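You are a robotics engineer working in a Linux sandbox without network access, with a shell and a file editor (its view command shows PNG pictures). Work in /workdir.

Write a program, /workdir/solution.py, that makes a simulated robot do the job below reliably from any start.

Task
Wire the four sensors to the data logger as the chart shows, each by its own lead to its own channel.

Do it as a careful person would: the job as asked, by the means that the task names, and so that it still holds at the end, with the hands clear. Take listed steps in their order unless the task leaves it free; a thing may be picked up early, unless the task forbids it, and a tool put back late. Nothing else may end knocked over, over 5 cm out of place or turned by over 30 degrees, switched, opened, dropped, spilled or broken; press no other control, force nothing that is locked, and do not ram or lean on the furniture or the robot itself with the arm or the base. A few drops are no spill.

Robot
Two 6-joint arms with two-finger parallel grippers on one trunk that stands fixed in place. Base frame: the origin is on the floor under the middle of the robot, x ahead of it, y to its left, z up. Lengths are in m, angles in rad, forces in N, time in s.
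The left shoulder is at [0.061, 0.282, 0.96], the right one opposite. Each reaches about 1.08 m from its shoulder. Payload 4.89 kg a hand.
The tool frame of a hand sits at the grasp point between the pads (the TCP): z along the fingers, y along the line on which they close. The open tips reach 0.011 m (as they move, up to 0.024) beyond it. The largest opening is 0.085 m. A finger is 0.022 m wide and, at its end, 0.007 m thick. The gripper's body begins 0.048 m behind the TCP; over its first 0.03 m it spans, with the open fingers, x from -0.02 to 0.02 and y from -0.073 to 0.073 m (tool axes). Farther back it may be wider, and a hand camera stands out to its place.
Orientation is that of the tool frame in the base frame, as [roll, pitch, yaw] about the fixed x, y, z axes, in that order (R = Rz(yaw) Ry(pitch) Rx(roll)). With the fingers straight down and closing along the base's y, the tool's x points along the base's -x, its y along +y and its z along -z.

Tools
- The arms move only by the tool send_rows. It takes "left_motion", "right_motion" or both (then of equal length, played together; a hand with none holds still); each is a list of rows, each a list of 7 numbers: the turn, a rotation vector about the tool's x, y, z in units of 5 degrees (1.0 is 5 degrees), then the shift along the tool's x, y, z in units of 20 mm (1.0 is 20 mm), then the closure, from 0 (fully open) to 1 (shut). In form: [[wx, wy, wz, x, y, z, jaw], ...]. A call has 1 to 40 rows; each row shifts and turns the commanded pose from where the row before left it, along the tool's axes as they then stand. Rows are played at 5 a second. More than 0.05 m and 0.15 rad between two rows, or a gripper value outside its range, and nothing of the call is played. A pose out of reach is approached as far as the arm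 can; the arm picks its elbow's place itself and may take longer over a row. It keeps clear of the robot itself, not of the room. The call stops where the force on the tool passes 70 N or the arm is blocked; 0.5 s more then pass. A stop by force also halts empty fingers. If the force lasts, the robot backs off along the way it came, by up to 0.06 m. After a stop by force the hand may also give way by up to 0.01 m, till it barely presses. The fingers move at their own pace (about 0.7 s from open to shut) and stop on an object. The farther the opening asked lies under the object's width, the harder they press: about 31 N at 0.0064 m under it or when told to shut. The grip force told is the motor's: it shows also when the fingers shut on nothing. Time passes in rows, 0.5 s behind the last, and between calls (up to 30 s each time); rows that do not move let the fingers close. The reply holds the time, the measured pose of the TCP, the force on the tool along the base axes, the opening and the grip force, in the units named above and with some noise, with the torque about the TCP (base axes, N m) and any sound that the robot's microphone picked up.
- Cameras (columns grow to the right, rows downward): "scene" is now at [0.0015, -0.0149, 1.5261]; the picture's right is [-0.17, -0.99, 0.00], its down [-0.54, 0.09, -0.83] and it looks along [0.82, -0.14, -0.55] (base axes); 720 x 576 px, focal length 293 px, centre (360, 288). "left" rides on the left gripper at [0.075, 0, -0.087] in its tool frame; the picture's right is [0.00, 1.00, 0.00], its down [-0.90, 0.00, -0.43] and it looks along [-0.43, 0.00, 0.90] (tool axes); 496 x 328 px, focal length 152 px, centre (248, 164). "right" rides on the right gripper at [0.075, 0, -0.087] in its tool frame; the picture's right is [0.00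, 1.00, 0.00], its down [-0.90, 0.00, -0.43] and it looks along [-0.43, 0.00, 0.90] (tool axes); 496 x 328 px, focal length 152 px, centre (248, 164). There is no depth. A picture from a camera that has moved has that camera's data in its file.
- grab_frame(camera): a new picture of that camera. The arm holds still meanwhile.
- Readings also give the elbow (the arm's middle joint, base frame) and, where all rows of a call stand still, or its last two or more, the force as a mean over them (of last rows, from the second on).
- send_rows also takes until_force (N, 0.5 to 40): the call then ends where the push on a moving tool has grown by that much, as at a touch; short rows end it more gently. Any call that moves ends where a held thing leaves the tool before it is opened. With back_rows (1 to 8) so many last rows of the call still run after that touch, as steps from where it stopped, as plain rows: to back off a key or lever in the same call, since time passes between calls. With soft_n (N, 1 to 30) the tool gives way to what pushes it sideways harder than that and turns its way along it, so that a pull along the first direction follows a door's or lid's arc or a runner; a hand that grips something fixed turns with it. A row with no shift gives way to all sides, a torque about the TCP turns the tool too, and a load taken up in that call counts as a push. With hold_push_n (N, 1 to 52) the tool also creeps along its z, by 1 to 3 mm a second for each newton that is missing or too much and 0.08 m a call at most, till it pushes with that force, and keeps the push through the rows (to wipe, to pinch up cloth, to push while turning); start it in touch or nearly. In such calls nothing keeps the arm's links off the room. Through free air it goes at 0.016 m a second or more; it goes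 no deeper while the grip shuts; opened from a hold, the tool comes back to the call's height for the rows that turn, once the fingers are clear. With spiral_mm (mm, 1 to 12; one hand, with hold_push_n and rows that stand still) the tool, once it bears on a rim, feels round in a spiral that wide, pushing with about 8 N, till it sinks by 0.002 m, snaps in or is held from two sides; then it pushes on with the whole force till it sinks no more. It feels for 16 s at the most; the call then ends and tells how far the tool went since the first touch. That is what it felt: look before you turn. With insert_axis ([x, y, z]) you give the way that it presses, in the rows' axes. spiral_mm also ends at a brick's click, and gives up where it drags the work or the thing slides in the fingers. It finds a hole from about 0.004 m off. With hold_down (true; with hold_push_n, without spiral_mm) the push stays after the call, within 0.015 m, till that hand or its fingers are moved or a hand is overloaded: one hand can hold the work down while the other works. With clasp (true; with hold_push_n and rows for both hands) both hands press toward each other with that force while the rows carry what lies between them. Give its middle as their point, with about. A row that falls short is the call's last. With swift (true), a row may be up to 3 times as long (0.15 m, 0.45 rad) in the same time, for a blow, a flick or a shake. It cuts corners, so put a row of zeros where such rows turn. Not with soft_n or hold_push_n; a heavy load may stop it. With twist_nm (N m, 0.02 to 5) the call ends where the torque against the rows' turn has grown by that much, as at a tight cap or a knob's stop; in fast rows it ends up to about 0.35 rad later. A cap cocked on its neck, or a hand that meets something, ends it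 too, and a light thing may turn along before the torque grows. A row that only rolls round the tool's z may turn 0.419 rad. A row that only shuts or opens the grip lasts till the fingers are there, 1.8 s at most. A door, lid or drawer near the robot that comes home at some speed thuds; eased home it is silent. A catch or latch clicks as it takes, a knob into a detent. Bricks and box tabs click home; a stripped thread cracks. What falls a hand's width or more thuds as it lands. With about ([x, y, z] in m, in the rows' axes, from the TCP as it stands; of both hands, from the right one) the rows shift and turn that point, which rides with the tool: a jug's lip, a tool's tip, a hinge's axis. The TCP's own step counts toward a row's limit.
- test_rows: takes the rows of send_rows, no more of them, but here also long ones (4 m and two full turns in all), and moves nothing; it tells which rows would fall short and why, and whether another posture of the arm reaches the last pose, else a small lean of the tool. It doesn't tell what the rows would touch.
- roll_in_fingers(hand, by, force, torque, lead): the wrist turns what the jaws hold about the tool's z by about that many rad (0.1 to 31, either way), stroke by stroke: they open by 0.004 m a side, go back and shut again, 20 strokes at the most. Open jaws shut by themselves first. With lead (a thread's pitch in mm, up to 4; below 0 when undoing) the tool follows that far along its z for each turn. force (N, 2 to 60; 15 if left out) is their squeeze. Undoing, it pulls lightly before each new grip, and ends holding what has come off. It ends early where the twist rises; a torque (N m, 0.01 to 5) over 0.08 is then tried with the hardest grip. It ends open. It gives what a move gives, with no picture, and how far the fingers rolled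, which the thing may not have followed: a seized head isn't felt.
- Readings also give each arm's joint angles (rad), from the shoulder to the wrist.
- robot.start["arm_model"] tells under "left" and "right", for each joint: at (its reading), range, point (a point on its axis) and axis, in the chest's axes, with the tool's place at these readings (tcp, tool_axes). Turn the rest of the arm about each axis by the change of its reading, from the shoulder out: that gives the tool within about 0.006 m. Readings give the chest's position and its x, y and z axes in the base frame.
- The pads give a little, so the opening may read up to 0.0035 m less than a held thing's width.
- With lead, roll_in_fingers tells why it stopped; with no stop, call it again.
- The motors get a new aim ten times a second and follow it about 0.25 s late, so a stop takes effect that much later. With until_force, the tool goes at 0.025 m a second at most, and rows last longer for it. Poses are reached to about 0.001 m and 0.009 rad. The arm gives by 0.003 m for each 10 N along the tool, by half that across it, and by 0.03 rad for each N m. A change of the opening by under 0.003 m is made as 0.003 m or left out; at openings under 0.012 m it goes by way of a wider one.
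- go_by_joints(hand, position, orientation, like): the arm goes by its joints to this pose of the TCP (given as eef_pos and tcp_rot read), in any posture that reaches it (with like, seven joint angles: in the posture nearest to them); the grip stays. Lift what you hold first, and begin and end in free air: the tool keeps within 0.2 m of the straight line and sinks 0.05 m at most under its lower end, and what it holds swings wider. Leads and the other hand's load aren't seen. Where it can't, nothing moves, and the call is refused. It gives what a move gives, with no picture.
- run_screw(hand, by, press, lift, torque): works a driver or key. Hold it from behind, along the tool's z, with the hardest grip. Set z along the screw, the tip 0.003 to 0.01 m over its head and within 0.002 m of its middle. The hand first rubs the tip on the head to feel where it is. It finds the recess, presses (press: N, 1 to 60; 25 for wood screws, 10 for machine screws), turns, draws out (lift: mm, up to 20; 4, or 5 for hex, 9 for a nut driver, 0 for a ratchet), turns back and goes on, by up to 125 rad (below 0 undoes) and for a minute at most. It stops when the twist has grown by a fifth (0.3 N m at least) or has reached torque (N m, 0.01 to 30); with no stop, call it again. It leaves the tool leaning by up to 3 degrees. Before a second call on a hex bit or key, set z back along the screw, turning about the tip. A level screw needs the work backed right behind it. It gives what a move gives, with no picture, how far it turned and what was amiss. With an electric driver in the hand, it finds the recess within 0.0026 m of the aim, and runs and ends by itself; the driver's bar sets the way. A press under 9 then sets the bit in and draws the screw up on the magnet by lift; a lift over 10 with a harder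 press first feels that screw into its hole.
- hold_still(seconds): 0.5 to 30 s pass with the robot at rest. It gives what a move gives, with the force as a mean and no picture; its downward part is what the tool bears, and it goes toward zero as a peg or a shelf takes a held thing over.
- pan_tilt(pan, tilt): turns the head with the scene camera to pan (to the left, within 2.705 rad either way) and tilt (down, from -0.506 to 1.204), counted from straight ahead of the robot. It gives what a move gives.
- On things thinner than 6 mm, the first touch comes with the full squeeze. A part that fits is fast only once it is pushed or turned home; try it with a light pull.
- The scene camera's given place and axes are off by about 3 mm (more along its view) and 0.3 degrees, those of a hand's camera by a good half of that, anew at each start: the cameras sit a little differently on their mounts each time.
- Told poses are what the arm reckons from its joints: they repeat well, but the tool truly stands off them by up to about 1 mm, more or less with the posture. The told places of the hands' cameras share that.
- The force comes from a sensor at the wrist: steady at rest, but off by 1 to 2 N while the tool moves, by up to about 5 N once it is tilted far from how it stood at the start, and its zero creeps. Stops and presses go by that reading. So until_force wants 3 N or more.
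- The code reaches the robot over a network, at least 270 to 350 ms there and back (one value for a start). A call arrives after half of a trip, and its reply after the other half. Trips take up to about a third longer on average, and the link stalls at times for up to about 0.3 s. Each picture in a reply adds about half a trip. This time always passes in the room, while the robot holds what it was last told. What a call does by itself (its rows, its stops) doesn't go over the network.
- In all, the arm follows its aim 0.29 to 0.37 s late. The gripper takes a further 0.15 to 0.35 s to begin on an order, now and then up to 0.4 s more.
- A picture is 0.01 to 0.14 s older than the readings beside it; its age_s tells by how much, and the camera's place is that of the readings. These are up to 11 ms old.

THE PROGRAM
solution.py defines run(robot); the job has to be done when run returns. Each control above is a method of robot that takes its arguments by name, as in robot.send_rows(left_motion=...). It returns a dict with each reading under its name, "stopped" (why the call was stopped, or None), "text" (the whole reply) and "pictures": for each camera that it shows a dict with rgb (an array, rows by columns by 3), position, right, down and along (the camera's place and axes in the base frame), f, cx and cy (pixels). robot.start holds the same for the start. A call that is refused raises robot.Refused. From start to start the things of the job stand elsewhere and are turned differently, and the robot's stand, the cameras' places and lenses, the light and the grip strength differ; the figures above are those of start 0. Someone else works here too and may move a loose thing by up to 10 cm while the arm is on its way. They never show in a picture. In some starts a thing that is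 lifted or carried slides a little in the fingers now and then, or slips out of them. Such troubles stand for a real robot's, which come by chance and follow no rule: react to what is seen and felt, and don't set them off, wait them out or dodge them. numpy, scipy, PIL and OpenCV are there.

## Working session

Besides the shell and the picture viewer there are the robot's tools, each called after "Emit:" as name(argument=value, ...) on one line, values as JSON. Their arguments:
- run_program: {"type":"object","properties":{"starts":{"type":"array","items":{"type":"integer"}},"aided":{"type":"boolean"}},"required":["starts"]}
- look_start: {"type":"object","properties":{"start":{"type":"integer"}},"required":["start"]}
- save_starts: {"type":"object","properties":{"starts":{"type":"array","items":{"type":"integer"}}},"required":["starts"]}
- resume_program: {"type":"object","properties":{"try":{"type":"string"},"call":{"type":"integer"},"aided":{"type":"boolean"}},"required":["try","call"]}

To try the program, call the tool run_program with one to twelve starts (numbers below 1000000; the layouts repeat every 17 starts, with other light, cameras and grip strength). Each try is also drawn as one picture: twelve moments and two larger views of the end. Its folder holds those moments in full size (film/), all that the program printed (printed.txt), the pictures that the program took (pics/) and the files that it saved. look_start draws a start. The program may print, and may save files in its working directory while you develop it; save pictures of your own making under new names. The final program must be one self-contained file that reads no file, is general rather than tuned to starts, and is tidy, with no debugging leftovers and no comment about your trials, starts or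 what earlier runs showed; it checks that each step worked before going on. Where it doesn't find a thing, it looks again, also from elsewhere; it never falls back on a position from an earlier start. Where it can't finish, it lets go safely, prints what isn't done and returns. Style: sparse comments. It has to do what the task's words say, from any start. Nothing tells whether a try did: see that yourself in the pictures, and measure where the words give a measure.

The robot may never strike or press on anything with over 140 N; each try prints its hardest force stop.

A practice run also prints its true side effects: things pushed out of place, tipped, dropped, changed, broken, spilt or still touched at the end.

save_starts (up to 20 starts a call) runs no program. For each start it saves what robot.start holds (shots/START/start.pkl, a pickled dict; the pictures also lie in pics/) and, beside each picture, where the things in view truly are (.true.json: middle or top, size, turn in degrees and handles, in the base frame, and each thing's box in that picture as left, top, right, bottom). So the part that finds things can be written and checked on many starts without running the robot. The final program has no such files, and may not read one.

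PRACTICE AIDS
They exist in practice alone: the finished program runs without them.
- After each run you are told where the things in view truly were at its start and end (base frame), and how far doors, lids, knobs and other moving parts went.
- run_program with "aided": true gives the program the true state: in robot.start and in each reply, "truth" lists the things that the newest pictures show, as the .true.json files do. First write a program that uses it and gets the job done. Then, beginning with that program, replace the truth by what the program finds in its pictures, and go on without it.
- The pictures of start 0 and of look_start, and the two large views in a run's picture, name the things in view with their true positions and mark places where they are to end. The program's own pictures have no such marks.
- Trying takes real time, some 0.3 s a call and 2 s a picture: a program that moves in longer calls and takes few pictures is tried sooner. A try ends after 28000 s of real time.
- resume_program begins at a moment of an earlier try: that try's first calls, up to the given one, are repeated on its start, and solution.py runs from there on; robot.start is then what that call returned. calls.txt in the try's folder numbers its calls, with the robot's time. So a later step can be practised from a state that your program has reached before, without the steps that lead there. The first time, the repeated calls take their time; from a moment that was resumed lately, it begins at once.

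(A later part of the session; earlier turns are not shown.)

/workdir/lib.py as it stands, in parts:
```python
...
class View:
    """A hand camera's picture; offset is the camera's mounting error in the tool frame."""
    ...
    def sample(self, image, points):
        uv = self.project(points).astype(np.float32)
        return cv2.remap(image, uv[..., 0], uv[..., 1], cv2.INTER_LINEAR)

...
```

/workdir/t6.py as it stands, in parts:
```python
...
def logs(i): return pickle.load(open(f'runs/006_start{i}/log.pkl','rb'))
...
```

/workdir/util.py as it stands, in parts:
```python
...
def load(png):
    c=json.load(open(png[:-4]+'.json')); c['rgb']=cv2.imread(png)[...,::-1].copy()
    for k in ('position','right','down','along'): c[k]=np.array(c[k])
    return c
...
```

```bash
cd /workdir; ls; ls src runs; cat src/a_head.py src/b_view.py
```

```text
core0.py
lib.py
mont.py
mot.py
pics
runs
setup.pkl
shots
solution.py
src
start0
t1.py
t2.py
t3.py
t4.py
t5.py
t6.py
t7.py
t8.py
util.py
v
zoom.py
runs:
002_start1
003_start0
004_start0
005_start1
005_start5
006_start0
006_start1
006_start2
006_start3
006_start4
006_start5
006_start6
006_start7
006_start8

src:
a_head.py
b_view.py
c_rig.py
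d_plug.py
"""Wire the four sensors to the data logger as the channel chart shows."""
from dataclasses import dataclass
from functools import cached_property
from itertools import permutations

import cv2
import numpy as np
from scipy.ndimage import map_coordinates
from scipy.optimize import least_squares, minimize
from scipy.spatial.transform import Rotation
from scipy.special import expit

HANDS = ("left", "right")
UP = np.array([0.0, 0.0, 1.0])
BENCH = 0.74

# The hand camera in the tool frame: its place, then its right, down and along.
EYE = np.array([0.075, 0.0, -0.087])
LENS = np.array([[0.0, 1.0, 0.0], [-0.9023, 0.0, -0.431], [-0.431, 0.0, 0.9023]])

# A plug along its axis, measured from its middle: from, to, radius at either end.
PLUG_PARTS = {
    "cord": (-0.030, -0.024, 0.0023, 0.0023),
    "boot": (-0.024, -0.014, 0.0028, 0.0042),
    "sleeve": (-0.014, 0.0035, 0.0069, 0.0069),
    "nut": (0.0035, 0.014, 0.0065, 0.0065),
}
PLUG_RADIUS, PIN_TIP, SEATED = 0.007, 0.0235, 0.0145
SOCKET_HEIGHT = 0.048

# Against the bench top: log chroma (red/green, blue/green), the share of it from which a tint
# counts, and the least brightness.
HUES = {
    "red": ((0.75, 0.25), 0.25, 0.2),
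    "green": ((-0.8, -0.13), 0.22, 0.22),
    "blue": ((-0.5, 0.93), 0.38, 0.18),
    "yellow": ((-0.08, -0.58), 0.25, 0.5),
}
GREY = (-0.2, 0.3)
LUMA = np.float32([0.299, 0.587, 0.114])


def heading(yaw, rise=0.0):
    return np.array([np.cos(yaw) * np.cos(rise), np.sin(yaw) * np.cos(rise), np.sin(rise)])


def turn(axis, angle):
    return Rotation.from_euler(axis, angle).as_matrix()


def wrap(angle):
    return (angle + np.pi) % (2 * np.pi) - np.pi


def tool(yaw=0.0, pitch=0.0, roll=0.0):
    """Fingers down with the camera trailing; pitch swings the tips ahead, roll to the left."""
    return turn("z", yaw) @ turn("x", roll) @ turn("y", -pitch) @ np.diag([-1.0, 1.0, -1.0])


def ramp(values, zero, one):
    return np.float32(np.clip((values - zero) / (one - zero), 0, 1))


def corners(xs, ys, zs):
    return np.array([(x, y, z) for x in xs for y in ys for z in zs])


def climb(score, start, step):
    """The local maximum of score near start, and its height."""
    simplex = np.vstack([start, start + step * np.eye(len(start))])
    best = minimize(lambda p: -score(p), start, method="Nelder-Mead",
                    options={"initial_simplex": simplex, "xatol": step / 30, "fatol": 1e-2})
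    return best.x, -best.fun


def pick(image, uv):
    return map_coordinates(image, [uv[..., 1], uv[..., 0]], order=1, mode="nearest")


# ---------------------------------------------------------------- pictures

class View:
    """A hand camera's picture; offset is the camera's mounting error in the tool frame."""

    def __init__(self, picture, offset=np.zeros(3), wood=None):
        self.rgb = np.asarray(picture["rgb"], np.float32)
        self.axes = np.array([picture["right"], picture["down"], picture["along"]], float)
        self.R = self.axes.T @ LENS
        self.tcp = np.array(picture["position"], float) - self.R @ EYE
        self.eye = self.tcp + self.R @ (EYE + offset)
        self.f = float(picture["f"])
        self.centre = np.array([picture["cx"], picture["cy"]]) - 0.5
        self.wood = wood

    def project(self, points):
        q = (np.asarray(points, float) - self.eye) @ self.axes.T
        return self.centre + self.f * q[..., :2] / np.maximum(q[..., 2:], 1e-3)

    def ray(self, uv):
        uv = (np.asarray(uv, float) - self.centre) / self.f
        d = np.concatenate([uv, np.ones(uv.shape[:-1] + (1,))], -1) @ self.axes
        return d / np.linalg.norm(d, axis=-1, keepdims=True)

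    def at_height(self, uv, z):
        d = self.ray(uv)
        return self.eye + d * ((z - self.eye[2]) / d[..., 2])[..., None]

    def sample(self, image, points):
        uv = self.project(points).astype(np.float32)
        return cv2.remap(image, uv[..., 0], uv[..., 1], cv2.INTER_LINEAR)

    def outline(self, points):
        mask = np.zeros(self.rgb.shape[:2], np.uint8)
        hull = cv2.convexHull(np.int32(np.clip(self.project(points), -2000, 2000) * 16))
        return cv2.fillConvexPoly(mask, hull, 1, cv2.LINE_8, 4)

    def clear(self):
        """The part of the picture that the open gripper leaves free."""
        mask = np.ones(self.rgb.shape[:2], np.uint8)
        half = np.array([(0, 254), (46, 254), (46, 200), (51, 181), (74, 181), (102, 218),
                         (132, 226), (250, 326), (250, 330), (0, 330)])
        for side in (1, -1):
            cv2.fillPoly(mask, [np.int32(half * [side, 1] + [self.centre[0] + 0.5, 0])], 0)
        return mask

    def wood_colour(self):
        r, g, b = self.rgb.transpose(2, 0, 1)
        woody = (r > 1.05 * g) & (g > 1.12 * b) & (r < 1.8 * g) & (g < 2.2 * b) & (r > 70)
        woody &= self.clear() > 0
        return np.median(self.rgb[woody], axis=0) if woody.sum() > 2000 else None

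    @cached_property
    def tints(self):
        """Per pixel, how far it shows each lead's colour, bare metal or black."""
        log = np.log(cv2.GaussianBlur(self.rgb, (0, 0), 0.9) / self.wood + 0.05)
        a, b = log[..., 0] - log[..., 1], log[..., 2] - log[..., 1]
        light = cv2.GaussianBlur(self.rgb @ LUMA, (0, 0), 0.5) / (self.wood @ LUMA)
        tints = {}
        for colour, ((ca, cb), begin, dimmest) in HUES.items():
            size = np.hypot(ca, cb)
            along, off = (a * ca + b * cb) / size, np.abs(a * cb - b * ca) / size
            tints[colour] = (ramp(along / size, begin, begin + 0.4) * ramp(light, dimmest, 1.5 * dimmest)
                             * ramp(0.45 * along - off, -0.12, 0.0))
        tints["any"] = np.max(list(tints.values()), axis=0)
        tints["black"] = ramp(light, 0.6, 0.25) * (1 - tints["any"])
        tints["metal"] = ramp(np.hypot(a - GREY[0], b - GREY[1]), 0.32, 0.14) * (1 - tints["black"])
        return tints


def camera_offset(views):
    """The camera's mounting error, from where the edges of the open pads appear."""
    view = views[0]
    grey = cv2.GaussianBlur(np.mean([v.rgb.mean(axis=2) for v in views], axis=0), (0, 0), 0.8)
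    down, right = np.gradient(grey)

    def project(points, offset):
        q = (points - EYE - offset[..., None, :]) @ LENS.T
        return view.centre + view.f * q[..., :2] / q[..., 2:]

    edges = (((0.011, 0.048, 0.0094), (0.011, 0.0435, 0.0094), 8),
             ((0.009, 0.0425, 0.0094), (-0.009, 0.0425, 0.0094), 12),
             ((-0.011, 0.0425, 0.006), (-0.011, 0.0425, -0.021), 14))
    points, normals = [], []
    for a, b, count in edges:
        for side in (1, -1):
            line = np.linspace(a, b, count) * [1, side, 1]
            du, dv = np.diff(project(line[[0, -1]], np.zeros(3)), axis=0)[0]
            points += list(line)
            normals += [side * np.array([-dv, du]) / np.hypot(du, dv)] * count
    points, normals = np.array(points), np.array(normals)

    def contrast(offset):
        uv = project(points, offset)
        return (pick(right, uv) * normals[:, 0] + pick(down, uv) * normals[:, 1]).mean(axis=-1)

    steps = np.linspace(-0.008, 0.008, 17)
    grid = corners(steps, steps, steps)
    return climb(contrast, grid[contrast(grid).argmax()], 0.0005)[0]
```

```bash
cd /workdir; cat src/c_rig.py src/d_plug.py; cat mot.py; cat mont.py; cat util.py
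```

```text
# ---------------------------------------------------------------- logger and sensors

def find_logger(views):
    """The foot of the middle of the logger's face and the way into it, or None."""
    masks, seeds = [], []
    for view in views:
        r, g, b = cv2.GaussianBlur(view.rgb, (0, 0), 0.8).transpose(2, 0, 1)
        red = np.uint8((r > 1.7 * g + 8) & (r > 1.7 * b + 8) & (g - b < 0.17 * r))
        solid = cv2.morphologyEx(red, cv2.MORPH_OPEN, np.ones((5, 5), np.uint8))
        red &= cv2.dilate(solid, np.ones((9, 9), np.uint8))
        red = cv2.morphologyEx(red, cv2.MORPH_CLOSE, np.ones((9, 9), np.uint8)) & view.clear()
        masks.append((view, red, view.clear()))
        _, _, stats, middles = cv2.connectedComponentsWithStats(red)
        for area, middle in zip(stats[1:, cv2.CC_STAT_AREA], middles[1:]):
            if area > 200 and view.ray(middle)[2] < -0.15:
                seeds.append(view.at_height(middle, BENCH + 0.055))
    box = corners((0.001, 0.067), (-0.1, 0.1), (0.005, 0.081))

    def overlap(p):
        points = box @ turn("z", 5 * p[2]).T + [p[0], p[1], BENCH]
        both, either = 0, 1
        for view, red, clear in masks:
            shape = view.outline(points)
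            near = cv2.dilate(shape, np.ones((15, 15), np.uint8))
            both += np.count_nonzero(shape & red)
            either += np.count_nonzero(shape & clear | near & red)
        return both / either

    fits = [climb(overlap, np.array([x - 0.02, y, 0.0]), 0.02)
            for x, y, _ in seeds if 0.4 < x < 1.1 and abs(y) < 0.8]
    if not fits:
        return None
    (x, y, yaw), quality = max(fits, key=lambda fit: fit[1])
    return (np.array([x, y, BENCH]), 5 * yaw) if quality > 0.6 else None


def find_sockets(views, foot, yaw, span, count, radius):
    """Left to right, the count roundest spots of the upright plane through foot, or None."""
    ahead, left = heading(yaw), heading(yaw + np.pi / 2)
    images = [np.sqrt(cv2.GaussianBlur(v.rgb, (0, 0), 0.6)) for v in views]
    reach = int(radius * 1000)
    distance = np.hypot(*np.mgrid[-reach - 1:reach + 2, -reach - 1:reach + 2])
    rings = [np.float32(np.clip(1 - abs(distance - r), 0, 1)) for r in range(1, reach + 1)]
    rings = [ring / ring.sum() for ring in rings]

    def round_map(image):
        means = np.array([cv2.filter2D(image, -1, ring) for ring in rings])
        total = cv2.filter2D(image * image, -1, sum(rings) / reach) - means.mean(axis=0) ** 2
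        return means.var(axis=0).sum(axis=-1) / (total.sum(axis=-1) + 0.05)

    angles = np.linspace(0, 2 * np.pi, 32, endpoint=False)[:, None]
    disc = np.linspace(0.001, radius, 14)[:, None, None] * (np.cos(angles) * left + np.sin(angles) * UP)

    def roundness(point):
        shares = []
        for view, image in zip(views, images):
            uv = view.project(point + disc)
            colours = np.array([pick(image[..., k], uv) for k in range(3)])
            shares.append(colours.mean(axis=2).var(axis=1).sum() / (colours.var(axis=(1, 2)).sum() + 0.05))
        return np.mean(shares)

    xs, ys = np.arange(-0.026, 0.0261, 0.002), np.arange(*span, 0.001)
    zs = SOCKET_HEIGHT + np.arange(-0.02, 0.0201, 0.001)
    wall = foot + ys[:, None] * left + zs[:, None, None] * UP
    scores = np.array([np.mean([round_map(v.sample(image, wall + x * ahead))
                                for v, image in zip(views, images)], axis=0) for x in xs])
    scores[:, :12] = scores[:, -12:] = 0
    spots = []
    for _ in range(3 * count):
        i, j, k = np.unravel_index(scores.argmax(), scores.shape)
        scores[:, :, abs(ys - ys[k]) < 0.006] = 0
        spots.append(climb(roundness, wall[j, k] + xs[i] * ahead, 0.001))
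    sockets = []
    for point, quality in sorted(spots, key=lambda spot: -spot[1]):
        if quality > 0.55 and len(sockets) < count and all(abs((point - s) @ left) > 0.025 for s in sockets):
            sockets.append(point)
    if len(sockets) < count:
        return None
    sockets = np.array(sorted(sockets, key=lambda s: -s @ left))
    row = np.linspace(sockets[0], sockets[-1], count)
    return sockets if np.abs(sockets - row).max() < 0.004 else None


class Rig:
    """The logger and the sensors: their sockets, and the room that they take."""

    def __init__(self, channels, sensors):
        self.sockets = {"left": channels, "right": sensors}
        self.yaw = {hand: np.arctan2(*(row[0] - row[-1])[1::-1]) - np.pi / 2
                    for hand, row in self.sockets.items()}
        self.floor = {hand: row[:, 2].mean() - SOCKET_HEIGHT for hand, row in self.sockets.items()}
        self.middle = (channels[0] + sensors[-1]) / 2
        self.ahead = heading(np.mean(list(self.yaw.values())))
        self.left = np.cross(UP, self.ahead)
        # Each block: a socket, its yaw, the extent about that socket and the colours that it shows.
        logger = channels[2], self.yaw["left"]
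        self.blocks = [(*logger, (-0.002, 0.07), 0.101, (-0.043, 0.035), ("red",)),
                       (*logger, (-0.003, 0.08), 0.113, (-0.048, -0.042), ())]
        for socket in sensors:
            sensor = socket, self.yaw["right"]
            self.blocks += [(*sensor, (-0.003, 0.003), 0.035, (-0.048, -0.012), ()),
                            (*sensor, (-0.004, 0.058), 0.037, (-0.048, -0.042), ()),
                            (*sensor, (-0.001, 0.15), 0.017, (-0.012, 0.014), tuple(HUES)),
                            (*sensor, (0.008, 0.06), 0.014, (0.0, 0.034), ())]

    def add_plug(self, socket, yaw, colour):
        self.blocks.append((socket, yaw, (-0.04, 0.0), 0.008, (-0.008, 0.008), (colour,)))

    def hits(self, points, margin=0.003):
        """Whether any of the points lies in or under a block."""
        for socket, yaw, (near, far), half, (_, top), _ in self.blocks:
            x, y, z = ((points - socket) @ turn("z", yaw)).T
            if np.any((x > near - margin) & (x < far + margin) & (abs(y) < half + margin) & (z < top + margin)):
                return True
        return False

    def free_tint(self, view, colour):
        """The view's tint of that colour, without what the rig shows of it."""
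        hidden = np.zeros(view.rgb.shape[:2], np.uint8)
        for socket, yaw, xs, half, zs, colours in self.blocks:
            if colour in colours:
                hidden |= view.outline(socket + corners(xs, (-half, half), zs) @ turn("z", yaw).T)
        return view.tints[colour] * (1 - cv2.dilate(hidden, np.ones((3, 3), np.uint8)))


# ---------------------------------------------------------------- plugs

@dataclass
class Plug:
    colour: str
    middle: np.ndarray
    yaw: float
    rise: float = 0.0
    match: float = 0.0

    @property
    def axis(self):
        return heading(self.yaw, self.rise)


class PlugPatch:
    """The pixels round a plug, to compare with how a plug would look there."""

    def __init__(self, view, colour, middle, tint=None, reach=0.036):
        self.view = view
        height, width = view.rgb.shape[:2]
        uv = view.project(middle + corners(*[(-reach, reach)] * 3))
        (u0, v0), (u1, v1) = np.maximum(uv.min(axis=0), 0), np.minimum(uv.max(axis=0), (width, height))
        v, u = np.mgrid[int(v0):max(int(v1), int(v0)), int(u0):max(int(u1), int(u0))].reshape(2, -1)
        rays = view.ray(np.stack([u, v], axis=-1))
        near = np.linalg.norm(np.cross(rays, middle - view.eye), axis=1) < reach
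        self.rays, u, v = rays[near], u[near], v[near]
        self.image = view.tints[colour] if tint is None else tint
        self.tint, self.black = self.image[v, u], view.tints["black"][v, u]

    def draw(self, middle, axis):
        """Per pixel, the visible share of each part of the plug."""
        w = middle - self.view.eye
        cos = self.rays @ axis
        sin = np.sqrt(np.maximum(1 - cos ** 2, 1e-3))
        aside = abs(self.rays @ np.cross(axis, w)) / sin
        along = (self.rays @ w * cos - w @ axis) / sin ** 2
        soft = 0.45 * (w @ self.view.axes[2]) / self.view.f
        shares, left = {}, 1.0
        for name, (a, b, ra, rb) in list(PLUG_PARTS.items())[::1 if w @ axis > 0 else -1]:
            radius = np.interp(along, (a, b), (ra, rb))
            depth = np.sqrt(np.maximum(radius ** 2 - aside ** 2, 0)) * abs(cos) / sin
            cover = (expit((radius - aside) / soft) * expit((along + depth - a) * sin / soft)
                     * expit((b - along + depth) * sin / soft))
            shares[name] = np.minimum(cover, left)
            left = left - shares[name]
        return shares

    def misfit(self, middle, axis):
        part = self.draw(middle, axis)
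        return np.concatenate([self.tint - part["sleeve"] - part["cord"], self.black - part["boot"]])


def plug_match(view, tint, middles, axes):
    """Near 1 where a coloured sleeve stands out, with a black boot behind it and a bare nut ahead."""
    middles, axes = middles[..., None, :], axes[..., None, :]
    side = np.cross(view.eye - middles, axes)
    side /= np.linalg.norm(side, axis=-1, keepdims=True)
    near = np.cross(axes, side)

    def mean(image, alongs, asides, radius):
        along, aside = np.array([(a, s) for a in alongs for s in asides]).T[..., None] / 1000
        lift = np.sqrt(np.maximum((radius / 1000) ** 2 - aside ** 2, 0))
        return pick(image, view.project(middles + along * axes + aside * side + lift * near)).mean(axis=-1)

    sleeve = mean(tint, (-10, -7, -4, -1), (-4.5, 0, 4.5), 7) - 0.6 * mean(tint, (-10, -5, 0), (-12, 12), 0)
    nut = mean(view.tints["metal"] - tint, (7, 9.5, 12), (-3, 0, 3), 6.5)
    boot = mean(view.tints["black"] - 0.5 * view.tints["metal"], (-22, -20), (-1, 1), 3)
    cord = mean(tint - view.tints["black"], (-28, -31), (0,), 2)
    return 0.4 * sleeve + 0.3 * nut + 0.22 * boot + 0.08 * cord


def fit_plug(patches, guess, loose=False):
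    """The plug that best explains the patches; if loose, its height and slope are sought too."""
    def unpack(p):
        lift, rise = p[3:] if loose else (0.0, 0.0)
        return guess.middle + 0.001 * np.array([p[0], p[1], lift]), guess.yaw + 0.05 * p[2], guess.rise + 0.05 * rise

    def misfit(p):
        middle, yaw, rise = unpack(p)
        return np.concatenate([patch.misfit(middle, heading(yaw, rise)) for patch in patches] + [0.3 * p[3:]])

    best = least_squares(misfit, np.zeros(5 if loose else 3), method="lm", diff_step=None, xtol=1e-3, ftol=1e-5,
                         max_nfev=120)
    middle, yaw, rise = unpack(best.x)
    match = min(plug_match(patch.view, patch.image, middle, heading(yaw, rise)) for patch in patches)
    return Plug(guess.colour, middle, wrap(yaw), rise, match)


def find_plugs(view, colour, rig, floor, around=None, reach=0.6):
    """The plugs of that colour that lie on the bench in this view, the clearest first."""
    around = view.eye if around is None else around
    steps = np.arange(-reach, reach, 0.002)
    grid = np.stack(np.meshgrid(around[0] + steps, around[1] + steps, [floor + PLUG_RADIUS], indexing="ij"), -1)[:, :, 0]
    tint = rig.free_tint(view, colour)
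    disc = np.float32(np.hypot(*np.mgrid[-3:4, -3:4]) < 3.1)
    fill = cv2.filter2D(view.sample(tint * view.clear(), grid), -1, disc / disc.sum())
    fill[((grid - rig.middle) @ rig.ahead > 0.16) | (np.linalg.norm(grid - view.eye, axis=-1) > 0.6)] = 0
    yaws = np.arange(24) * np.pi / 12
    axes = np.array([heading(yaw) for yaw in yaws])
    nearby = corners(*[np.linspace(-0.008, 0.008, 9)] * 2, [0.0])
    plugs = []
    for _ in range(12):
        if fill.max() < 0.45:
            break
        spot = grid[np.unravel_index(fill.argmax(), fill.shape)]
        fill[np.linalg.norm(grid - spot, axis=-1) < 0.014] = 0
        middles = (spot + nearby)[:, None] + 0.005 * axes
        match = plug_match(view, tint, middles, np.broadcast_to(axes, middles.shape))
        i, j = np.unravel_index(match.argmax(), match.shape)
        if match[i, j] < 0.35:
            continue
        guess = Plug(colour, middles[i, j], yaws[j])
        plug = fit_plug([PlugPatch(view, colour, guess.middle, tint)], guess)
        if plug.match > 0.4 and all(np.linalg.norm(plug.middle - p.middle) > 0.015 for p in plugs):
            plugs.append(plug)
    return sorted(plugs, key=lambda plug: -plug.match)


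import numpy as np, time, pickle
from scipy.spatial.transform import Rotation as Rot
DOWN=np.diag([-1.,1,-1])
def Rz(a): return Rot.from_euler('z',a).as_matrix()
def Ry(a): return Rot.from_euler('y',a).as_matrix()
def Rx(a): return Rot.from_euler('x',a).as_matrix()
def tool(yaw=0,pitch=0): return Rz(yaw)@Ry(-pitch)@DOWN
def pose(r,h): return np.array(r[h+'_eef_pos']),Rot.from_euler('xyz',r[h+'_tcp_rot']).as_matrix()
def rows(p,R,q,S,jaw,step=0.04,turn=0.13):
    w=Rot.from_matrix(R.T@S).as_rotvec()
    n=int(max(1,np.ceil(np.linalg.norm(q-p)/step),np.ceil(np.linalg.norm(w)/turn)))
    out=[]
    for i in range(n):
        Ri=R@Rot.from_rotvec(w*i/n).as_matrix()
        out.append([*(w/n/np.radians(5)),*(Ri.T@(q-p)/n/0.02),jaw])
    return [[float(x) for x in r] for r in out]
d=np.radians
class X:
    def __init__(s,robot): s.robot=robot; s.r=robot.start; s.jaw={'left':0,'right':0}
    def rep(s,h,tag=''):
        r=s.r; p,R=pose(r,h)
        extra=[l for l in r['text'].split('\n') if not l.startswith(('time','left_','right_','chest','head','left j','right j'))]
        print(f"{tag} t={r['time']} p={p} F={r[h+'_wrist_force']} T={r[h+'_wrist_torque']} w={r[h+'_opening']} g={r[h+'_finger_force']} stop={r['stopped']}",extra)
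    def go(s,h,q,S,jaw=None,step=0.04,**k):
        if jaw is not None: s.jaw[h]=jaw
        p,R=pose(s.r,h); q=np.array(q,float)
        s.r=s.robot.send_rows(**{h+'_motion':rows(p,R,q,S,s.jaw[h],step)},**k); s.rep(h,'go')
    def rel(s,h,v,n=1,still=0,jaw=None,**k):
        if jaw is not None: s.jaw[h]=jaw
        p,R=pose(s.r,h); v=R.T@np.array(v,float)/n/0.02
        s.r=s.robot.send_rows(**{h+'_motion':[[0,0,0,*map(float,v),s.jaw[h]]]*n+[[0,0,0,0,0,0,s.jaw[h]]]*still},**k); s.rep(h,'rel')
    def pic(s,h,name=None):
        x=s.robot.grab_frame(camera=h)
        for t in x.get('truth',[]) if not isinstance(x.get('truth'),dict) else x['truth']['things']:
            if name and t['name']==name: print('   truth',t['name'],t['centre'],t.get('yaw'),t.get('tilt'))
        return x['pictures'][h]
import sys,cv2,numpy as np,os
def mont(files,out,scale=2,cols=2,crop=None):
    ims=[]
    for f in files:
        im=cv2.imread(f)
        if crop: im=im[crop[1]:crop[3],crop[0]:crop[2]]
        im=cv2.resize(im,None,fx=scale,fy=scale,interpolation=cv2.INTER_CUBIC)
        if 'scene' not in f and 'film' not in f: im=np.ascontiguousarray(im[::-1,::-1])
        cv2.putText(im,os.path.basename(f)[:-4],(5,18),0,0.6,(0,255,255),2); ims.append(im)
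    h=max(i.shape[0] for i in ims);w=max(i.shape[1] for i in ims)
    ims=[np.pad(i,((0,h-i.shape[0]),(0,w-i.shape[1]),(0,0))) for i in ims]
    while len(ims)%cols: ims.append(np.zeros_like(ims[0]))
    cv2.imwrite(out,np.vstack([np.hstack(ims[k:k+cols]) for k in range(0,len(ims),cols)]))
if __name__=='__main__':
    crop=None if sys.argv[4]=='-' else [int(x) for x in sys.argv[4].split(',')]
    mont(sys.argv[5:],sys.argv[1],float(sys.argv[2]),int(sys.argv[3]),crop)
import numpy as np, pickle, json, cv2, glob, os
def ray(c,u,v):
    d=np.array(c['along'])+(u-c['cx'])/c['f']*np.array(c['right'])+(v-c['cy'])/c['f']*np.array(c['down'])
    return d/np.linalg.norm(d)
def onz(c,u,v,z):
    d=ray(c,u,v); p=np.array(c['position']); return p+d*(z-p[2])/d[2]
def proj(c,P):
    q=np.asarray(P,float)-np.array(c['position'])
    w=q@np.array(c['along'])
    return np.stack([c['cx']+c['f']*(q@np.array(c['right']))/w, c['cy']+c['f']*(q@np.array(c['down']))/w],-1)
def load(png):
    c=json.load(open(png[:-4]+'.json')); c['rgb']=cv2.imread(png)[...,::-1].copy()
    for k in ('position','right','down','along'): c[k]=np.array(c[k])
    return c
def start(i): return pickle.load(open(f'/workdir/shots/{i}/start.pkl','rb'))
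def ortho(c,z=0.74,x=(0.55,1.15),y=(-0.65,0.55),res=0.001):
    X,Y=np.meshgrid(np.arange(x[1],x[0],-res),np.arange(y[1],y[0],-res),indexing='ij')
    uv=proj(c,np.stack([X,Y,np.full_like(X,z)],-1)).astype(np.float32)
    return cv2.remap(c['rgb'],uv[...,0],uv[...,1],cv2.INTER_CUBIC)
def tri(cs,uvs):
    A=np.zeros((3,3));b=np.zeros(3)
    for c,(u,v) in zip(cs,uvs):
        d=ray(c,u,v);M=np.eye(3)-np.outer(d,d);A+=M;b+=M@c['position']
    return np.linalg.solve(A,b)
```

View /workdir/start0/pics/000_scene.png

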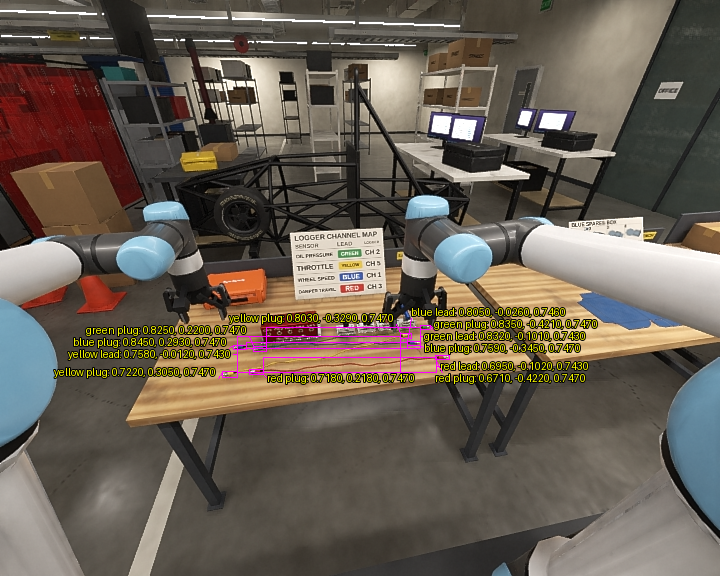

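```bash
cd /workdir; cat t6.py t7.py; cat solution.py | tail -50; ls runs/006_start0 runs/006_start0/pics; ls v | head -80; cat shots/0/pics/*scene.true.json | head -c 3000
```

```text
from lib import *
import pickle,time,sys
np.set_printoptions(suppress=True,linewidth=200,precision=1)
def logs(i): return pickle.load(open(f'runs/006_start{i}/log.pkl','rb'))
def setup(i):
    L=logs(i); raw=[View(l[1]) for l in L]
    off={h:camera_offset([v for v,l in zip(raw,L) if l[0]==h]) for h in HANDS}
    wood={h:raw[k].wood_colour() for k,h in enumerate(HANDS)}
    vs=[View(l[1],off[l[0]],wood[l[0]]) for l in L]
    foot,yaw=find_logger(vs[:2])
    ch=find_sockets([vs[k] for k in (2,4,6)],foot,yaw,(-0.13,0.13),5,0.011)
    se=find_sockets([vs[k] for k in (3,5,7)],foot,yaw,(-0.52,-0.14),4,0.008)
    g=np.array([round(foot[0]*20)/20,round(foot[1]*20)/20,0.74])
    print(i,(foot-g)*1e3,round(yaw,3),ch is not None and (ch.mean(0)-g)*1e3,se is not None and (se.mean(0)-g)*1e3,se is not None and np.abs(se-np.linspace(se[0],se[-1],4)).max().round(4))
    return L,vs,Rig(ch,se),off,wood
if __name__=='__main__':
    S={i:setup(i) for i in range(9)}
    pickle.dump({i:s[2:] for i,s in S.items()},open('setup.pkl','wb'))
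from t6 import *
S=pickle.load(open('setup.pkl','rb')); E={}
for i in range(9):
    rig,off,wood=S[i]; L=logs(i); T={}
    for l in L:
        for t in l[2]: 
            if 'plug' in t['name']: T[tuple(t['centre'])]=t
    for k in (0,1,8,10,11):
        h=L[k][0]; v=View(L[k][1],off[h],wood[h]); t0=time.time(); seen=set()
        for c in HUES:
            for p in find_plugs(v,c,rig,rig.floor[h]):
                key=min((q for q in T if T[q]['name'].startswith(c)),key=lambda q:np.linalg.norm(p.middle-q)); e=p.middle-key
                if np.linalg.norm(e)>0.006 or np.sin(p.yaw)*np.sign(key[1])<0: print('  FALSE',i,k,c,p.middle*1e3,round(p.yaw,2),round(p.match,2),e*1e3)
                else: seen.add(key); E.setdefault(k,[]).append([*(e*1e3*[1,np.sign(key[1]),1]),p.match*100])
        for q,t in T.items():
            uv=v.project(q)
            if q not in seen and 8<uv[0]<488 and 8<uv[1]<320 and v.clear()[int(uv[1]),int(uv[0])] and (q[1]>0)==(h=='left'): print('  MISS',i,k,t['name'],q,uv)
for k,e in E.items(): e=np.array(e); print(k,len(e),e.mean(0),e.std(0),e[:,3].min(),time.time()-t0)
        r,g,b=cv2.GaussianBlur(v.rgb,(0,0),0.8).astype(np.float32).transpose(2,0,1)
        red=((r>1.9*g+8)&(r>1.9*b+8)&(g-b<0.17*r)).astype(np.uint8)&CLEAR
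        red=cv2.morphologyEx(red,cv2.MORPH_CLOSE,np.ones((5,5),np.uint8))
        red=cv2.morphologyEx(red,cv2.MORPH_OPEN,np.ones((7,7),np.uint8))
        masks.append(red)
        n,lab,st,cen=cv2.connectedComponentsWithStats(red)
        for i in range(1,n):
            if st[i,4]>200 and v.ray(cen[i])[2]<-0.15:
                p=v.on_plane(cen[i],UP*(BENCH+0.055),UP)
                if 0.4<p[0]<1.15 and abs(p[1])<0.8: seeds.append(p)
    box=np.array([(x,y,z) for x in (0.001,0.067) for y in (-0.1,0.1) for z in (0.005,0.081)])
    def misfit(p):
        pts=box@Rot.from_euler('z',p[2]*5).as_matrix().T+[p[0],p[1],BENCH]
        both=either=1e-6
        for v,red in zip(views,masks):
            m=np.zeros_like(red)
            cv2.fillConvexPoly(m,cv2.convexHull(np.int32(np.clip(v.project(pts),-2000,2000)*16)),1,cv2.LINE_8,4)
            near=cv2.dilate(m,np.ones((15,15),np.uint8))
            m&=CLEAR
            both+=np.count_nonzero(m&red); either+=np.count_nonzero(m|(red&near))
        return 1-both/either
    best=None
    for p in seeds:
        x0=np.array([p[0]-0.02,p[1],0])
        r=minimize(misfit,x0,method='Nelder-Mead',options=dict(initial_simplex=np.vstack([x0,x0+0.02*np.eye(3)]),xatol=3e-4,fatol=1e-3))
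        if best is None or r.fun<best.fun: best=r
    if best is None: return None
    return best.x[0],best.x[1],best.x[2]*5,1-best.fun
def run(robot):
    x=X(robot); log=[]
    def pic(h):
        g=robot.grab_frame(camera=h); log.append((h,g['pictures'][h],g.get('truth'),{k:v for k,v in x.r.items() if k not in('pictures',)})); return View(g['pictures'][h])
    def both(ql,Sl,qr,Sr):
        a=rows(*pose(x.r,'left'),np.array(ql),Sl,0); b=rows(*pose(x.r,'right'),np.array(qr),Sr,0)
        n=max(len(a),len(b))+1; z=[[0.]*7]
        x.r=robot.send_rows(left_motion=a+z*(n-len(a)),right_motion=b+z*(n-len(b)))
        if x.r['stopped']: print(x.r['stopped'])
        return [pic('left'),pic('right')]
    vs=both([0.72,0.2,1.0],tool(0,d(15)),[0.72,-0.25,1.0],tool(0,d(15)))
    lx,ly,a,q=find_logger(vs); print('logger',lx,ly,a,q)
    O=np.array([lx,ly,BENCH]); R=Rz(a)
    def eye(e,S): return O+R@np.array(e)-S@[0.075,0,-0.087]
    S=tool(a,d(55))
    both(eye([-0.13,0.06,0.10],S),S,eye([-0.13,-0.42,0.10],S),S)
    both(eye([-0.13,-0.06,0.10],S),S,eye([-0.13,-0.335,0.10],S),S)
    both(eye([-0.13,0.06,0.14],S),S,eye([-0.13,-0.25,0.10],S),S)
    S2=tool(a,d(68))
    both([0.76,0.34,0.92],tool(0,d(5)),eye([-0.05,-0.29,0.2],S2),S2)
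    both([0.76,0.2,0.88],tool(0,d(5)),[0.76,-0.36,0.92],tool(0,d(5)))
    pickle.dump(log,open('log.pkl','wb'))
runs/006_start0:
calls.txt
film
film.png
log.pkl
pics
printed.txt
solution.py

runs/006_start0/pics:
000_left.json
000_left.png
000_right.json
000_right.png
000_scene.json
000_scene.png
002_left.json
002_left.png
003_right.json
003_right.png
006_left.json
006_left.png
007_right.json
007_right.png
009_left.json
009_left.png
010_right.json
010_right.png
013_left.json
013_left.png
014_right.json
014_right.png
016_left.json
016_left.png
017_right.json
017_right.png
020_left.json
020_left.png
021_right.json
021_right.png
a.png
b.png
m0.png
m12.png
m16.png
m4.png
m8.png
o.png
{"time_s": 0.0, "things": [{"name": "green lead", "centre": [0.832, -0.101, 0.743], "corners": [[0.835, -0.399, 0.747], [0.835, -0.399, 0.747], [0.828, 0.198, 0.747], [0.828, 0.198, 0.747]], "top_z": 0.747, "box": [266, 327, 420, 348]}, {"name": "green plug", "centre": [0.825, 0.22, 0.747], "size": [0.014, 0.014, 0.048], "yaw": 7.0, "tilt": 90, "foot_top_z": [0.74, 0.754], "box": [253, 346, 266, 351]}, {"name": "green plug", "centre": [0.835, -0.421, 0.747], "size": [0.014, 0.014, 0.048], "yaw": -179.0, "tilt": 90, "foot_top_z": [0.74, 0.754], "box": [420, 325, 430, 329]}, {"name": "yellow lead", "centre": [0.758, -0.012, 0.743], "corners": [[0.8, -0.308, 0.747], [0.8, -0.308, 0.747], [0.725, 0.284, 0.747], [0.725, 0.284, 0.747]], "top_z": 0.747, "box": [237, 336, 400, 372]}, {"name": "yellow plug", "centre": [0.722, 0.305, 0.747], "size": [0.014, 0.014, 0.048], "yaw": -173.0, "tilt": 90, "foot_top_z": [0.74, 0.754], "box": [222, 371, 237, 377]}, {"name": "yellow plug", "centre": [0.803, -0.329, 0.747], "size": [0.014, 0.014, 0.048], "yaw": -172.0, "tilt": 90, "foot_top_z": [0.74, 0.754], "box":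 [400, 333, 411, 338]}, {"name": "blue lead", "centre": [0.805, -0.026, 0.746], "corners": [[0.763, -0.324, 0.747], [0.844, 0.271, 0.747], [0.844, 0.271, 0.747], [0.763, -0.324, 0.747]], "top_z": 0.751, "box": [246, 342, 407, 348]}, {"name": "blue plug", "centre": [0.845, 0.293, 0.747], "size": [0.014, 0.014, 0.048], "yaw": 177.0, "tilt": 90, "foot_top_z": [0.739, 0.755], "box": [233, 345, 246, 349]}, {"name": "blue plug", "centre": [0.759, -0.345, 0.747], "size": [0.014, 0.014, 0.048], "yaw": -10.0, "tilt": 91, "foot_top_z": [0.739, 0.755], "box": [407, 341, 420, 345]}, {"name": "red lead", "centre": [0.695, -0.102, 0.743], "corners": [[0.673, -0.4, 0.747], [0.716, 0.196, 0.747], [0.716, 0.196, 0.747], [0.673, -0.4, 0.747]], "top_z": 0.747, "box": [263, 357, 436, 372]}, {"name": "red plug", "centre": [0.718, 0.218, 0.747], "size": [0.014, 0.014, 0.048], "yaw": 175.0, "tilt": 90, "foot_top_z": [0.74, 0.754], "box": [249, 369, 263, 374]}, {"name": "red plug", "centre": [0.671, -0.422, 0.747], "size": [0.014, 0.014, 0.048], "yaw": 176.0, "tilt": 90, "foot_top_z": [0.74, 0.754], "box": [435, 355, 449, 359]}]}
```

```bash
cd /workdir; cat src/[a-d]_*.py > lib.py; cat > t9.py <<'E'
from t6 import *
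S=pickle.load(open('setup.pkl','rb'))
ims=[]
for i in range(9):
    rig,off,wood=S[i]; L=logs(i)
    X,Y=np.meshgrid(np.arange(1.0,0.58,-0.0017),np.arange(0.55,-0.55,-0.0017),indexing='ij')
    P=np.stack([X,Y,np.full_like(X,0.743)],-1)
    a=View(L[0][1],off['left']); b=View(L[1][1],off['right'])
    im=np.where((Y>-0.025)[...,None],a.sample(a.rgb,P),b.sample(b.rgb,P)).astype(np.uint8)[...,::-1].copy()
    cv2.putText(im,str(i),(5,20),0,0.7,(0,255,255),2); ims.append(im)
ims.append(ims[0]*0)
cv2.imwrite('v/all.png',np.vstack([np.hstack(ims[k:k+2]) for k in range(0,10,2)]))
E
python3 t9.py; python3 - <<'E'
import json,glob
for i in range(17):
    T={}
    for f in glob.glob(f'/workdir/shots/{i}/pics/*.true.json'):
        for t in json.load(open(f))['things']:
            if 'plug' in t['name']: T[tuple(t['centre'])]=t['name'][0]
    print(i,' '.join(f"{n}({c[0]*1e3:.0f},{c[1]*1e3:.0f})" for c,n in sorted(T.items(),key=lambda k:(k[0][1]<0,k[0][0]))))
E
```

```text
0 r(718,218) y(722,305) g(825,220) b(845,293) r(671,-422) b(759,-345) y(803,-329) g(835,-421)
1 r(653,146) y(697,244) g(781,255) b(805,156) r(660,-496) y(724,-397) b(798,-486) g(833,-383)
2 r(708,389) g(761,308) y(786,433) b(846,361) r(731,-252) g(798,-330) b(862,-266) y(886,-192)
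3 r(730,187) y(770,153) g(800,298) b(829,223) r(740,-455) y(826,-481) g(870,-334) b(893,-409)
4 r(651,327) y(697,264) g(761,356) b(828,395) r(627,-314) g(644,-248) y(715,-375) b(778,-245)
5 r(741,388) y(780,344) b(868,308) g(909,415) r(700,-252) g(778,-206) b(815,-328) y(878,-272)
6 r(677,92) g(698,269) b(787,115) y(801,233) r(659,-549) g(683,-372) y(774,-402) b(823,-527)
7 y(735,419) g(813,276) b(825,350) r(860,233) y(689,-221) r(800,-387) b(809,-291) g(892,-361)
8 r(738,272) y(762,118) g(815,332) b(863,221) r(678,-366) g(780,-308) y(830,-466) b(889,-420)
9 r(692,354) g(761,325) y(803,265) b(845,285) r(712,-287) y(757,-365) g(808,-309) b(855,-356)
10 r(671,179) y(749,257) g(792,332) b(801,223) y(688,-381) r(706,-461) g(719,-306) b(819,-418)
11 r(715,115) b(758,230) g(812,254) y(838,124) r(759,-525) g(789,-385) y(860,-516) b(868,-400)
12 y(654,317) r(676,185) b(800,215) g(849,315) y(645,-325) r(691,-456) b(809,-427) g(818,-326)
13 y(706,281) g(708,410) r(780,393) b(817,237) y(731,-358) r(770,-249) b(811,-404) g(821,-216)
14 r(675,168) b(739,230) y(762,271) g(829,259) r(712,-473) g(737,-360) b(797,-406) y(812,-355)
15 r(677,310) b(694,382) y(789,345) g(875,241) r(694,-331) b(821,-247) g(874,-399) y(888,-287)
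16 r(638,301) g(669,410) b(709,382) y(757,432) g(629,-230) y(706,-201) r(747,-331) b(814,-238)
```

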